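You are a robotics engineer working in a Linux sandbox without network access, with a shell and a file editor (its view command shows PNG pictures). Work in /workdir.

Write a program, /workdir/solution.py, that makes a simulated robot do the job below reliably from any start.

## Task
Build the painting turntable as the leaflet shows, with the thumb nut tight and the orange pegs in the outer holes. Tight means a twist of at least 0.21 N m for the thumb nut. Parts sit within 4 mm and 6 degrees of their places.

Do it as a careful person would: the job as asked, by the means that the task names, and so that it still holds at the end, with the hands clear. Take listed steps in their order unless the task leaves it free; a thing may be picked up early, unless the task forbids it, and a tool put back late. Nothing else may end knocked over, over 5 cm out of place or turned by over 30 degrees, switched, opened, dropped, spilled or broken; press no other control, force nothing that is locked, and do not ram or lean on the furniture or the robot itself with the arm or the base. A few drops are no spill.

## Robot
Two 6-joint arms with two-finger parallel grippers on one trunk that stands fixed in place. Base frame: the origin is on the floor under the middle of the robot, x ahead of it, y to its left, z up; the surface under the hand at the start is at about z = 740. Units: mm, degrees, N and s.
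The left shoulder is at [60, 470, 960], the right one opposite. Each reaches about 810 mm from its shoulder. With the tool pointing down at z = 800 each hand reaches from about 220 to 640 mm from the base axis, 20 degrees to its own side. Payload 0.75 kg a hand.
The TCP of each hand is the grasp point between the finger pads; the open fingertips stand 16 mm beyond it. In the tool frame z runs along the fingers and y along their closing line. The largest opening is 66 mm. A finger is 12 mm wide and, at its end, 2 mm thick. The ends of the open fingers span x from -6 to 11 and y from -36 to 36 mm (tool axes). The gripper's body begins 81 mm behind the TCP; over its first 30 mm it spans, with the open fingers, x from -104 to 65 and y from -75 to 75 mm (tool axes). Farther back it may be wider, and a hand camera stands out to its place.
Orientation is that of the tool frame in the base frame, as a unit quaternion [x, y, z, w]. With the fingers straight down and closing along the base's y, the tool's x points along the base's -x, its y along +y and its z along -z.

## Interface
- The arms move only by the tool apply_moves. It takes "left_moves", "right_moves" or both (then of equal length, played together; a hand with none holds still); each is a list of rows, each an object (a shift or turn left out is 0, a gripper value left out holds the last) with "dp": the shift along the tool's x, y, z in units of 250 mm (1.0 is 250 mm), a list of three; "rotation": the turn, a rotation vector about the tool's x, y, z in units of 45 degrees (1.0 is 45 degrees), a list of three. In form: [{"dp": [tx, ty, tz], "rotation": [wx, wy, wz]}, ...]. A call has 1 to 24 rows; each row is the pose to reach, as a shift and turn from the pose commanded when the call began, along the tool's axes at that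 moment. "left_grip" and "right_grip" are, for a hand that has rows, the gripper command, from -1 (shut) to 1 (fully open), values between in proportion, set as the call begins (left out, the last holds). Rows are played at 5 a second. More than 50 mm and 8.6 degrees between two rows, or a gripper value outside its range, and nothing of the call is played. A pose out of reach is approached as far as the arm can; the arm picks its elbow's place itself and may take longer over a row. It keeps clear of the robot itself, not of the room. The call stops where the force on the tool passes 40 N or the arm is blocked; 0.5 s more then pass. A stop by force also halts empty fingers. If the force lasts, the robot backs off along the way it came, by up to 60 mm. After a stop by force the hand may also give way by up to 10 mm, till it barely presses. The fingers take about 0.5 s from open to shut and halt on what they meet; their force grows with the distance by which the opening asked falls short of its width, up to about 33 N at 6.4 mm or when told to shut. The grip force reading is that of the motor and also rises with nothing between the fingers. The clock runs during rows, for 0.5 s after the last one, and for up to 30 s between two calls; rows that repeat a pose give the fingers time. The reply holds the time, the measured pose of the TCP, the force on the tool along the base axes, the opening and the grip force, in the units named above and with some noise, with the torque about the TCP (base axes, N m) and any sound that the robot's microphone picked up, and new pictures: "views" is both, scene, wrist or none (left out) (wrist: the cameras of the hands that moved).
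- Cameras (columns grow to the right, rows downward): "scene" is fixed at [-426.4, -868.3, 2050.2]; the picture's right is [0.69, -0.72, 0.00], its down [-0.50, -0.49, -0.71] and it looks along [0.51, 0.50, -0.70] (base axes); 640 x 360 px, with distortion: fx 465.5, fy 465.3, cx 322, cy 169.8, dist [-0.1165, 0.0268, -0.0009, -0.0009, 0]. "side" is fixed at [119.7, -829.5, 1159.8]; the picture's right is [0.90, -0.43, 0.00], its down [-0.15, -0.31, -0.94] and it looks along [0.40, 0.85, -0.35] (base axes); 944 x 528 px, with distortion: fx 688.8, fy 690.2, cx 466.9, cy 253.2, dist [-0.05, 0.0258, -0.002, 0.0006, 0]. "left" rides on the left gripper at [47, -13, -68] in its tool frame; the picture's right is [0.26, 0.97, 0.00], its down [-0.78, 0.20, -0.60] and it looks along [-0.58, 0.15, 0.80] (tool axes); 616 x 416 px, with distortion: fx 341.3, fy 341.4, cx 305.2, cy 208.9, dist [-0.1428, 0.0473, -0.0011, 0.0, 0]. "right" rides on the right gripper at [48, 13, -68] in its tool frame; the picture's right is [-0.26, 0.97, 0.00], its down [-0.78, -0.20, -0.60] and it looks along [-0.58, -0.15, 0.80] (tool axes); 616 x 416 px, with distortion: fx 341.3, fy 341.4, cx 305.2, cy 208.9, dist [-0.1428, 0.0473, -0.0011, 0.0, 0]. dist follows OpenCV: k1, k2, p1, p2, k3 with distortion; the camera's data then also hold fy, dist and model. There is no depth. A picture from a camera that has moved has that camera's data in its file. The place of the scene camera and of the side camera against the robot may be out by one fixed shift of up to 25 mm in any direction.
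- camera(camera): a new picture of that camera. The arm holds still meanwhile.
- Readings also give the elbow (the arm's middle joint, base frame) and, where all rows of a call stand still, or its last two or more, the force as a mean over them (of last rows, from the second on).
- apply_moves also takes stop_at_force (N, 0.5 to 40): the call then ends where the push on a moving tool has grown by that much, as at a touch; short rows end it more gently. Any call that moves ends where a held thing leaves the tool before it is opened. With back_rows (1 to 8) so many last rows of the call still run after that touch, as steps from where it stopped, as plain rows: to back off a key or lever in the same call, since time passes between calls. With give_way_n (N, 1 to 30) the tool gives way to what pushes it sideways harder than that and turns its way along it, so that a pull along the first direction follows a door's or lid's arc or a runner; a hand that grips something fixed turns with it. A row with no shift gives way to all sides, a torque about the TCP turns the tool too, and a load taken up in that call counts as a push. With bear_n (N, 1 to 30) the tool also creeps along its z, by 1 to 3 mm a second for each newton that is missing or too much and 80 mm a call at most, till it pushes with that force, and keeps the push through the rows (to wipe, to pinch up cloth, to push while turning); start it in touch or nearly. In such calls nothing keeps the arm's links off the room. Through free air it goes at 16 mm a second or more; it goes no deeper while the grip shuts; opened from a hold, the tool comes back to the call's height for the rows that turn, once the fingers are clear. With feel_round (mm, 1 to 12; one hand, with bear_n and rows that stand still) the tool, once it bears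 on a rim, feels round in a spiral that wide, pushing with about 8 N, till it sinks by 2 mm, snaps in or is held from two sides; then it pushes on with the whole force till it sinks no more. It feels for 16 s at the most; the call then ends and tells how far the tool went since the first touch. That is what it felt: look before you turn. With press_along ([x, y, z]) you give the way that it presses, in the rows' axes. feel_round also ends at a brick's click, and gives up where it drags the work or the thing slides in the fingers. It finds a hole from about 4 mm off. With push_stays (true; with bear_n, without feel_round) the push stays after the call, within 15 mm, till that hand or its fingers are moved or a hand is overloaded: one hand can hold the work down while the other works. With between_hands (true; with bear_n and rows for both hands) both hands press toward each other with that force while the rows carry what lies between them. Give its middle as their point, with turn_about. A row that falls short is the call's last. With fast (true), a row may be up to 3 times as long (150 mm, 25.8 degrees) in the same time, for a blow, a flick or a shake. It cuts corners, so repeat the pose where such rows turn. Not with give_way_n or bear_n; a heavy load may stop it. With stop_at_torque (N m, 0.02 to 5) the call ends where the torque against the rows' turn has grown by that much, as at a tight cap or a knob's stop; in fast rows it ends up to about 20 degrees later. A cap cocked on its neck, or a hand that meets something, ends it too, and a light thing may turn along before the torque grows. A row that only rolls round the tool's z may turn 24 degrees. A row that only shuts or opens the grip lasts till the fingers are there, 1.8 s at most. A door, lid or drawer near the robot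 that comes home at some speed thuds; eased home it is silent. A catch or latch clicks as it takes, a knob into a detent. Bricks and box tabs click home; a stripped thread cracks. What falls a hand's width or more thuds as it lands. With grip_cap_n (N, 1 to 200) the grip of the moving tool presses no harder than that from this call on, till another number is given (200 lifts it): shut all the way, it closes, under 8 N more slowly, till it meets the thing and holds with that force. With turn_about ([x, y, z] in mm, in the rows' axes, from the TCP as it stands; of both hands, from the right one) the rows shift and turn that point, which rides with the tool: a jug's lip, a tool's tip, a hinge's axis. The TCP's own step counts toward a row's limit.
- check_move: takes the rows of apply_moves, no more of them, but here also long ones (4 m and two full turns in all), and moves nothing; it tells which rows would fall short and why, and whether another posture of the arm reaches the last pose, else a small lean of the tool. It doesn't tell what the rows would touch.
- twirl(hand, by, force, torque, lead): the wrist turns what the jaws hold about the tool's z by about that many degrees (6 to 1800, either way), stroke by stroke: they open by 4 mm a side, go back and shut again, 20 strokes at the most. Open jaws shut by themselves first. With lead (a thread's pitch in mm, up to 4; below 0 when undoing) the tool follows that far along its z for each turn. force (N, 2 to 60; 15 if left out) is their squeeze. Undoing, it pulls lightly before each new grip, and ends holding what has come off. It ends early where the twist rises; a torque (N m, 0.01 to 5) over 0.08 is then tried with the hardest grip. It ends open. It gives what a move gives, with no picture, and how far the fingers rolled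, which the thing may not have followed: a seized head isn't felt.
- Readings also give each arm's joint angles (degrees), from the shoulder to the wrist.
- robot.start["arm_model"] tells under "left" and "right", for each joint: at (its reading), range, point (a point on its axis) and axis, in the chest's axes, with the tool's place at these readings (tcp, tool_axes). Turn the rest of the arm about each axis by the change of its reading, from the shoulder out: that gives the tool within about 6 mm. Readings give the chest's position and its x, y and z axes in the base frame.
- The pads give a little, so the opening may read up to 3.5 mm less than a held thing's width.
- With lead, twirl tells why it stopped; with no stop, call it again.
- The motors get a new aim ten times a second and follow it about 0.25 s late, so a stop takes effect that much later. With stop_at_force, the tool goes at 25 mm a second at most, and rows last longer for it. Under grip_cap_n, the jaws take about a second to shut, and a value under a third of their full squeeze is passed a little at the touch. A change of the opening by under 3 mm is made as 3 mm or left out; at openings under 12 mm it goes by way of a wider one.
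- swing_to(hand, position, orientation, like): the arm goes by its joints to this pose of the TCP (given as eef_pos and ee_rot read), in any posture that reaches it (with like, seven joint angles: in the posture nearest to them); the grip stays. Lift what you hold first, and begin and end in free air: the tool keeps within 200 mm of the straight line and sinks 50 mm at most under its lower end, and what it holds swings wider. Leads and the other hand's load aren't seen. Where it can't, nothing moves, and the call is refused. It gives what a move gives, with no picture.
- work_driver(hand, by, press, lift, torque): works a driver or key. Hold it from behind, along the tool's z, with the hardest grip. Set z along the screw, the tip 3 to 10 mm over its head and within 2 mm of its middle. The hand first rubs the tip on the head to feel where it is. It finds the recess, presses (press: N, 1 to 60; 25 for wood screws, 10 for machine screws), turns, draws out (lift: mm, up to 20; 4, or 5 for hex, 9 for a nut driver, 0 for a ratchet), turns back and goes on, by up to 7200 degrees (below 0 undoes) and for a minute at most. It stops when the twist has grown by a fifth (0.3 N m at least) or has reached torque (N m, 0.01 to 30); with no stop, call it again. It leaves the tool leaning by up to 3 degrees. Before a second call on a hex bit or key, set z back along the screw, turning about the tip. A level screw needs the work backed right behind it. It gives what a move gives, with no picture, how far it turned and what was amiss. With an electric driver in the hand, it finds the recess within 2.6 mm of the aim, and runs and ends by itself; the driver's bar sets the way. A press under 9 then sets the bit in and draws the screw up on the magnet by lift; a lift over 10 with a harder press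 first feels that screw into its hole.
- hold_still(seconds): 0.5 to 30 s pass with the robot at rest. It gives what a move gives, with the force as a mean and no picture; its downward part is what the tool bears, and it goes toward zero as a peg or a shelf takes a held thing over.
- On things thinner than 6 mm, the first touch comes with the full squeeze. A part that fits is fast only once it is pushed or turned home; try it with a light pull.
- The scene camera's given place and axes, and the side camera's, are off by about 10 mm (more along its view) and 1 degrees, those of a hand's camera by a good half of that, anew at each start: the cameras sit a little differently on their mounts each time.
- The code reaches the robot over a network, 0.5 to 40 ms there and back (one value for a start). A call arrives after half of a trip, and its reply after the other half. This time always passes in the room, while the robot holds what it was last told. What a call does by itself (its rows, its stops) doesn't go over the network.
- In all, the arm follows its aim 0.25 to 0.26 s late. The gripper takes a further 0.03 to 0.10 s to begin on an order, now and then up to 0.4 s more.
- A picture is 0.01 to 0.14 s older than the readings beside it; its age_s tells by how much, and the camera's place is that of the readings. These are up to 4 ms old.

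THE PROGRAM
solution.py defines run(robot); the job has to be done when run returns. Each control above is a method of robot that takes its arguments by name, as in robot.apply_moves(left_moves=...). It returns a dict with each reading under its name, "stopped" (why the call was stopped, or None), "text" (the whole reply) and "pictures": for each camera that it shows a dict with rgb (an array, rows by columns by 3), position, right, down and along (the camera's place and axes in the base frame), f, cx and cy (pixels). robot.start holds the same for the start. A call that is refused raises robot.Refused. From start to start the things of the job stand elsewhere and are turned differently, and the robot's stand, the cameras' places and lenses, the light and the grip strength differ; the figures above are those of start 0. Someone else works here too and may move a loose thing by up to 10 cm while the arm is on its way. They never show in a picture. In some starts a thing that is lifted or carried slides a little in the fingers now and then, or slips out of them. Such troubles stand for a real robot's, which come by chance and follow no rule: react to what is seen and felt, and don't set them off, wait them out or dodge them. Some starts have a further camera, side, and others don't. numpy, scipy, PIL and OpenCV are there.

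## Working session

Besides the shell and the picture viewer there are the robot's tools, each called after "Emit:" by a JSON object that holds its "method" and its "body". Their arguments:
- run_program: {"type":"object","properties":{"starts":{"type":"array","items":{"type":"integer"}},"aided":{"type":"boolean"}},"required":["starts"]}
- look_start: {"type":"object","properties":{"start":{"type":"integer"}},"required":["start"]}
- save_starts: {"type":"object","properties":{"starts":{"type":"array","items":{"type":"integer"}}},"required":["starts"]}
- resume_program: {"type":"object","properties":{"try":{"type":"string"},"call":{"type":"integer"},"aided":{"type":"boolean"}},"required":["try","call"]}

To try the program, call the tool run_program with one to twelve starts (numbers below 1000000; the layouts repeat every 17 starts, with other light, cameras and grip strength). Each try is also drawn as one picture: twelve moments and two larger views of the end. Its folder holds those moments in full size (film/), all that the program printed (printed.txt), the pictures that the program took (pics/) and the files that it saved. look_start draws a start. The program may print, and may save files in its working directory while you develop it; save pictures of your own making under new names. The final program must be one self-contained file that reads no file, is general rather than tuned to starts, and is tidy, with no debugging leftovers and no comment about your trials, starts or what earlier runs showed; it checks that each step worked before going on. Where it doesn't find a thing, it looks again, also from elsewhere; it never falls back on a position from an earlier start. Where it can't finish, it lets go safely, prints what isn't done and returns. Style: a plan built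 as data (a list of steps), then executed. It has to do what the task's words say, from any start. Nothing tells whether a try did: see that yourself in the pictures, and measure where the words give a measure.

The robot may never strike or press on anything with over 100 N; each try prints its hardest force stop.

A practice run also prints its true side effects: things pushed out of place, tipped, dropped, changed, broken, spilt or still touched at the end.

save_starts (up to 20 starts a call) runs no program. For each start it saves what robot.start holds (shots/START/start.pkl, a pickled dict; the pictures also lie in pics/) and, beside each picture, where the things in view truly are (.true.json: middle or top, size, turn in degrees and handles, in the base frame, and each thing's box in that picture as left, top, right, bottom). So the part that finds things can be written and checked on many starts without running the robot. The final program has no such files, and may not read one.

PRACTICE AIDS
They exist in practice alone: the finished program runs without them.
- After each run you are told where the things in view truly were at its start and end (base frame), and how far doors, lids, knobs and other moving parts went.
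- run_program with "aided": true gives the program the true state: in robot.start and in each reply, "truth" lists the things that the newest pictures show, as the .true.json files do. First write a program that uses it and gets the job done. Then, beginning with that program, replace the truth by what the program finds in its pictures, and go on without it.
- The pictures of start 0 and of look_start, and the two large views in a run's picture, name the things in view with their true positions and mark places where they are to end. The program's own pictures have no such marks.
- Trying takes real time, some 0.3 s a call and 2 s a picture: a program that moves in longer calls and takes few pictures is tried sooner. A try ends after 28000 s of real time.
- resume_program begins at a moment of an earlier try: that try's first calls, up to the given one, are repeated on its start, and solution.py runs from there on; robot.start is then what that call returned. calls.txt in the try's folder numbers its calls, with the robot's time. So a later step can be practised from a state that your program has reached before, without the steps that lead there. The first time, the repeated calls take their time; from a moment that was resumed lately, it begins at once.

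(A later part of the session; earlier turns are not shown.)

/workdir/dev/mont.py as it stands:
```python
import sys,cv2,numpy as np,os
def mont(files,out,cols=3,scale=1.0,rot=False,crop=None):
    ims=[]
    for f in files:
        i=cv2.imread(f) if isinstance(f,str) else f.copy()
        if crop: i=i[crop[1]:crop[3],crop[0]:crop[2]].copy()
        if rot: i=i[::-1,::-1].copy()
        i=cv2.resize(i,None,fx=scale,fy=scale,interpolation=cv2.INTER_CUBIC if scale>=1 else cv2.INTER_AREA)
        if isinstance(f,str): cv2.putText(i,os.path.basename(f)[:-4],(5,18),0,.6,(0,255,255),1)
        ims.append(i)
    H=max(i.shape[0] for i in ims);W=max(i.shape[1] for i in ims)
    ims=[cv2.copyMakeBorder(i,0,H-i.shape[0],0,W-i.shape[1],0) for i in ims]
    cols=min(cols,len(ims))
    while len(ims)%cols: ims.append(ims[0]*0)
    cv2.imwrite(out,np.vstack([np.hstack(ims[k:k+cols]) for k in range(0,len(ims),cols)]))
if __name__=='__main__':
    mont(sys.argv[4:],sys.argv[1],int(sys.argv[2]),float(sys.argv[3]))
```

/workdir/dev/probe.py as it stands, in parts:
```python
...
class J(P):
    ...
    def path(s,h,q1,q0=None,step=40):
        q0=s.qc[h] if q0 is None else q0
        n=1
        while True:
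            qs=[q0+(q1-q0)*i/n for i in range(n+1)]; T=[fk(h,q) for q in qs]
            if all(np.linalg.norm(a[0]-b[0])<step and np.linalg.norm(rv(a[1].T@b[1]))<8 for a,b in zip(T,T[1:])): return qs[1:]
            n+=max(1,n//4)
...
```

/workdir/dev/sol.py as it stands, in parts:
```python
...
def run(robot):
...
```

```bash
cd /workdir; cmp solution.py runs/083_start184/solution.py && echo same; python3 dev/mont.py tmp/end083.png 4 0.62 $(for s in $(seq 184 195); do ls runs/083_start$s/pics/*_right.png | awk -F/ '{split($NF,a,"_"); print a[1], $0}' | sort -n | tail -n 1 | cut -d' ' -f2; done); for s in 185 189 191; do echo "-- $s"; grep -v -E "apply_moves$" runs/083_start$s/calls.txt | head -8 | cut -c1-220; done; ls runs/083_start185/pics | grep png | sort -n | awk -F_ '$1>200 && $1<420' | tr '\n' ' '
```

```text
same
-- 185
-- 189
-- 191
203_right.png 208_right.png 212_right.png 220_right.png 222_right.png 230_right.png 237_right.png 243_right.png 247_right.png 250_right.png 253_right.png 261_right.png 271_right.png 273_right.png 276_right.png 278_right.png 280_right.png 282_right.png 284_right.png 287_right.png 291_right.png 295_right.png 302_right.png 306_right.png 312_right.png 316_right.png 320_right.png 324_right.png 331_right.png 337_right.png 344_right.png 348_right.png 351_right.png 356_right.png 364_right.png 367_right.png 374_right.png 381_right.png 387_right.png 390_right.png 393_right.png 397_right.png 405_right.png 407_right.png 412_right.png 415_right.png 
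```

View /workdir/tmp/end083.png

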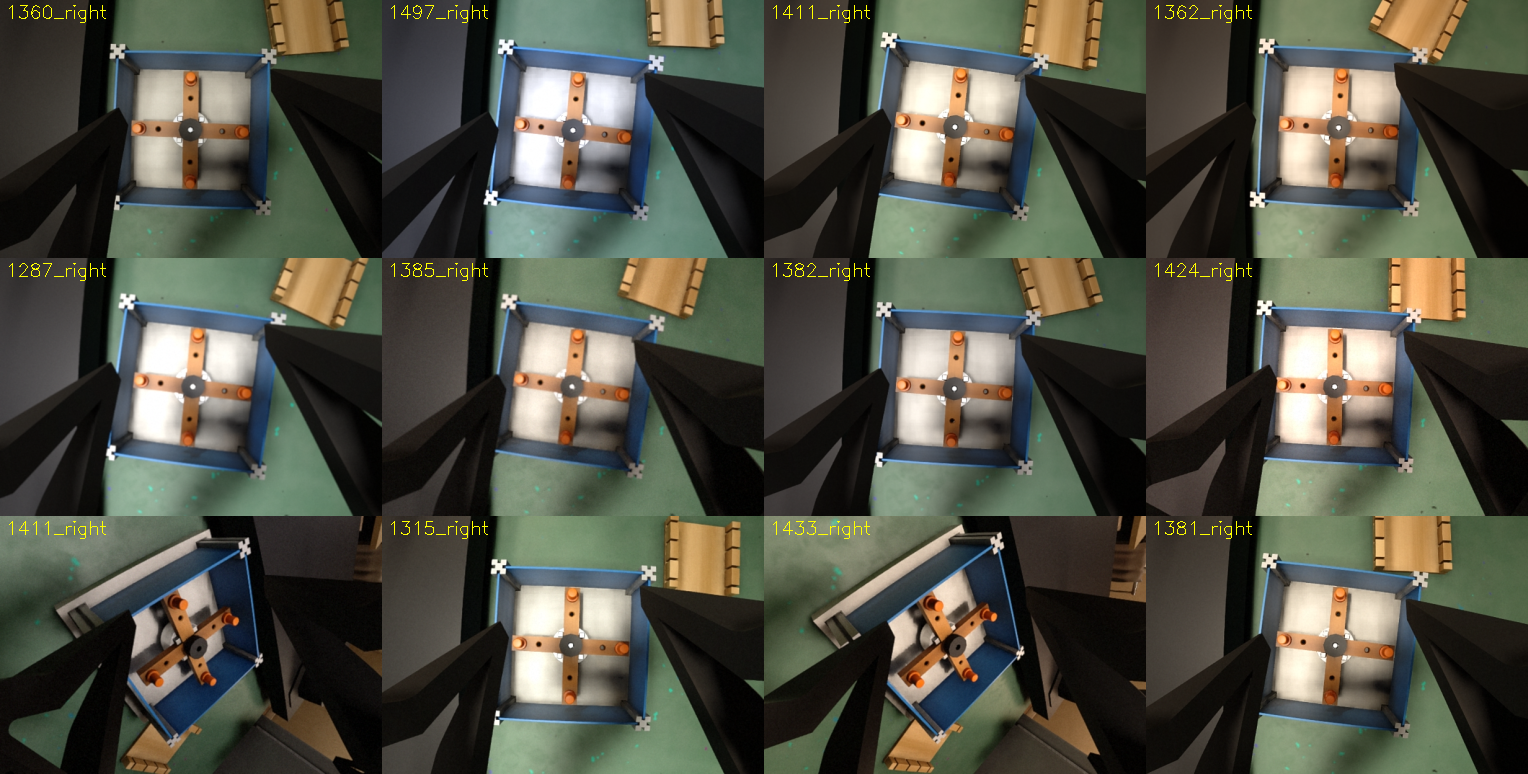

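```bash
cd /workdir && python3 - <<'E'
import glob,os,subprocess
out=[]
for s in (185,189,191):
    fs=sorted(glob.glob('runs/083_start%d/pics/*_right.png'%s),key=lambda f:int(os.path.basename(f).split('_')[0]))
    n=[int(os.path.basename(f).split('_')[0]) for f in fs]
    i=0; sweeps=[]
    while i<len(n)-6:
        if n[i]>150 and n[i+6]-n[i]<=15 and n[i]<n[-1]-60:
            sweeps.append(i); i+=9
        else: i+=1
    print(s,[n[i] for i in sweeps])
    for i in sweeps: out+= [fs[i-2],fs[i-1],fs[i+3],fs[i+6],fs[i+8]]
subprocess.run(['python3','dev/mont.py','tmp/stops.png','5','0.5']+out)
E
```

```text
185 [271, 831, 871]
189 [368]
191 [318, 400]
```

View /workdir/tmp/stops.png

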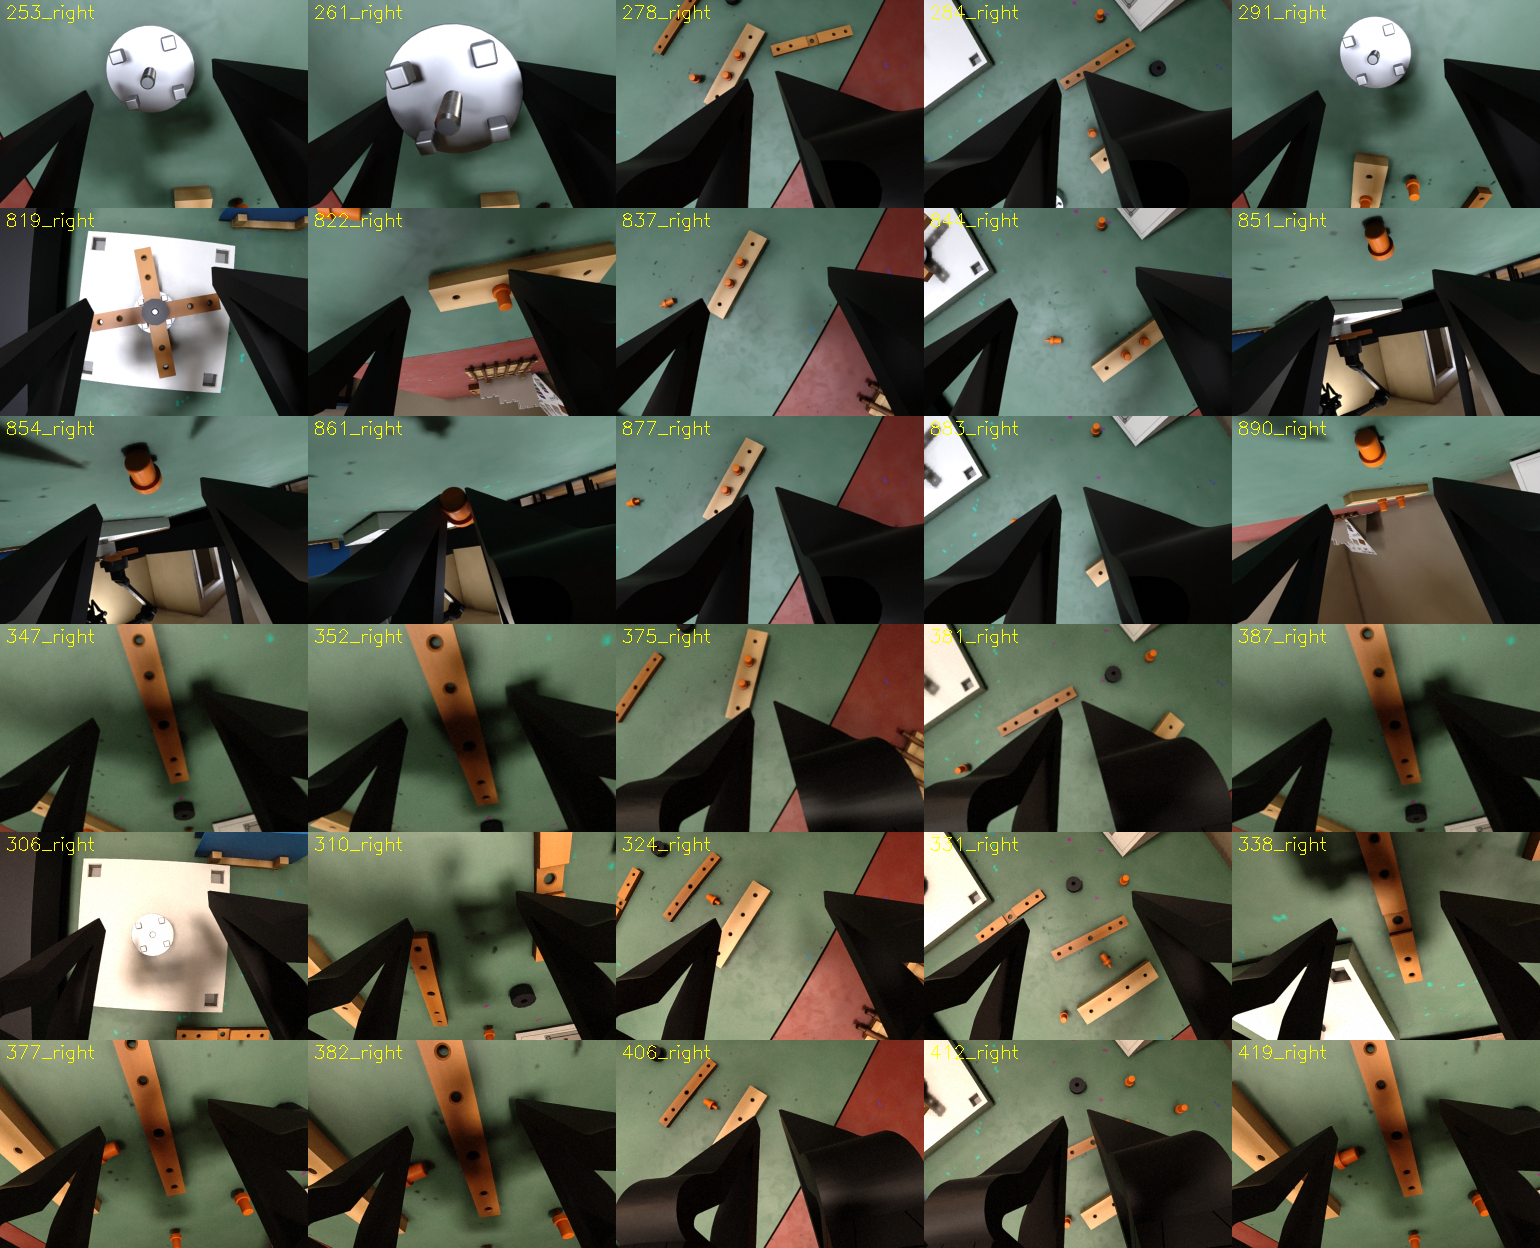

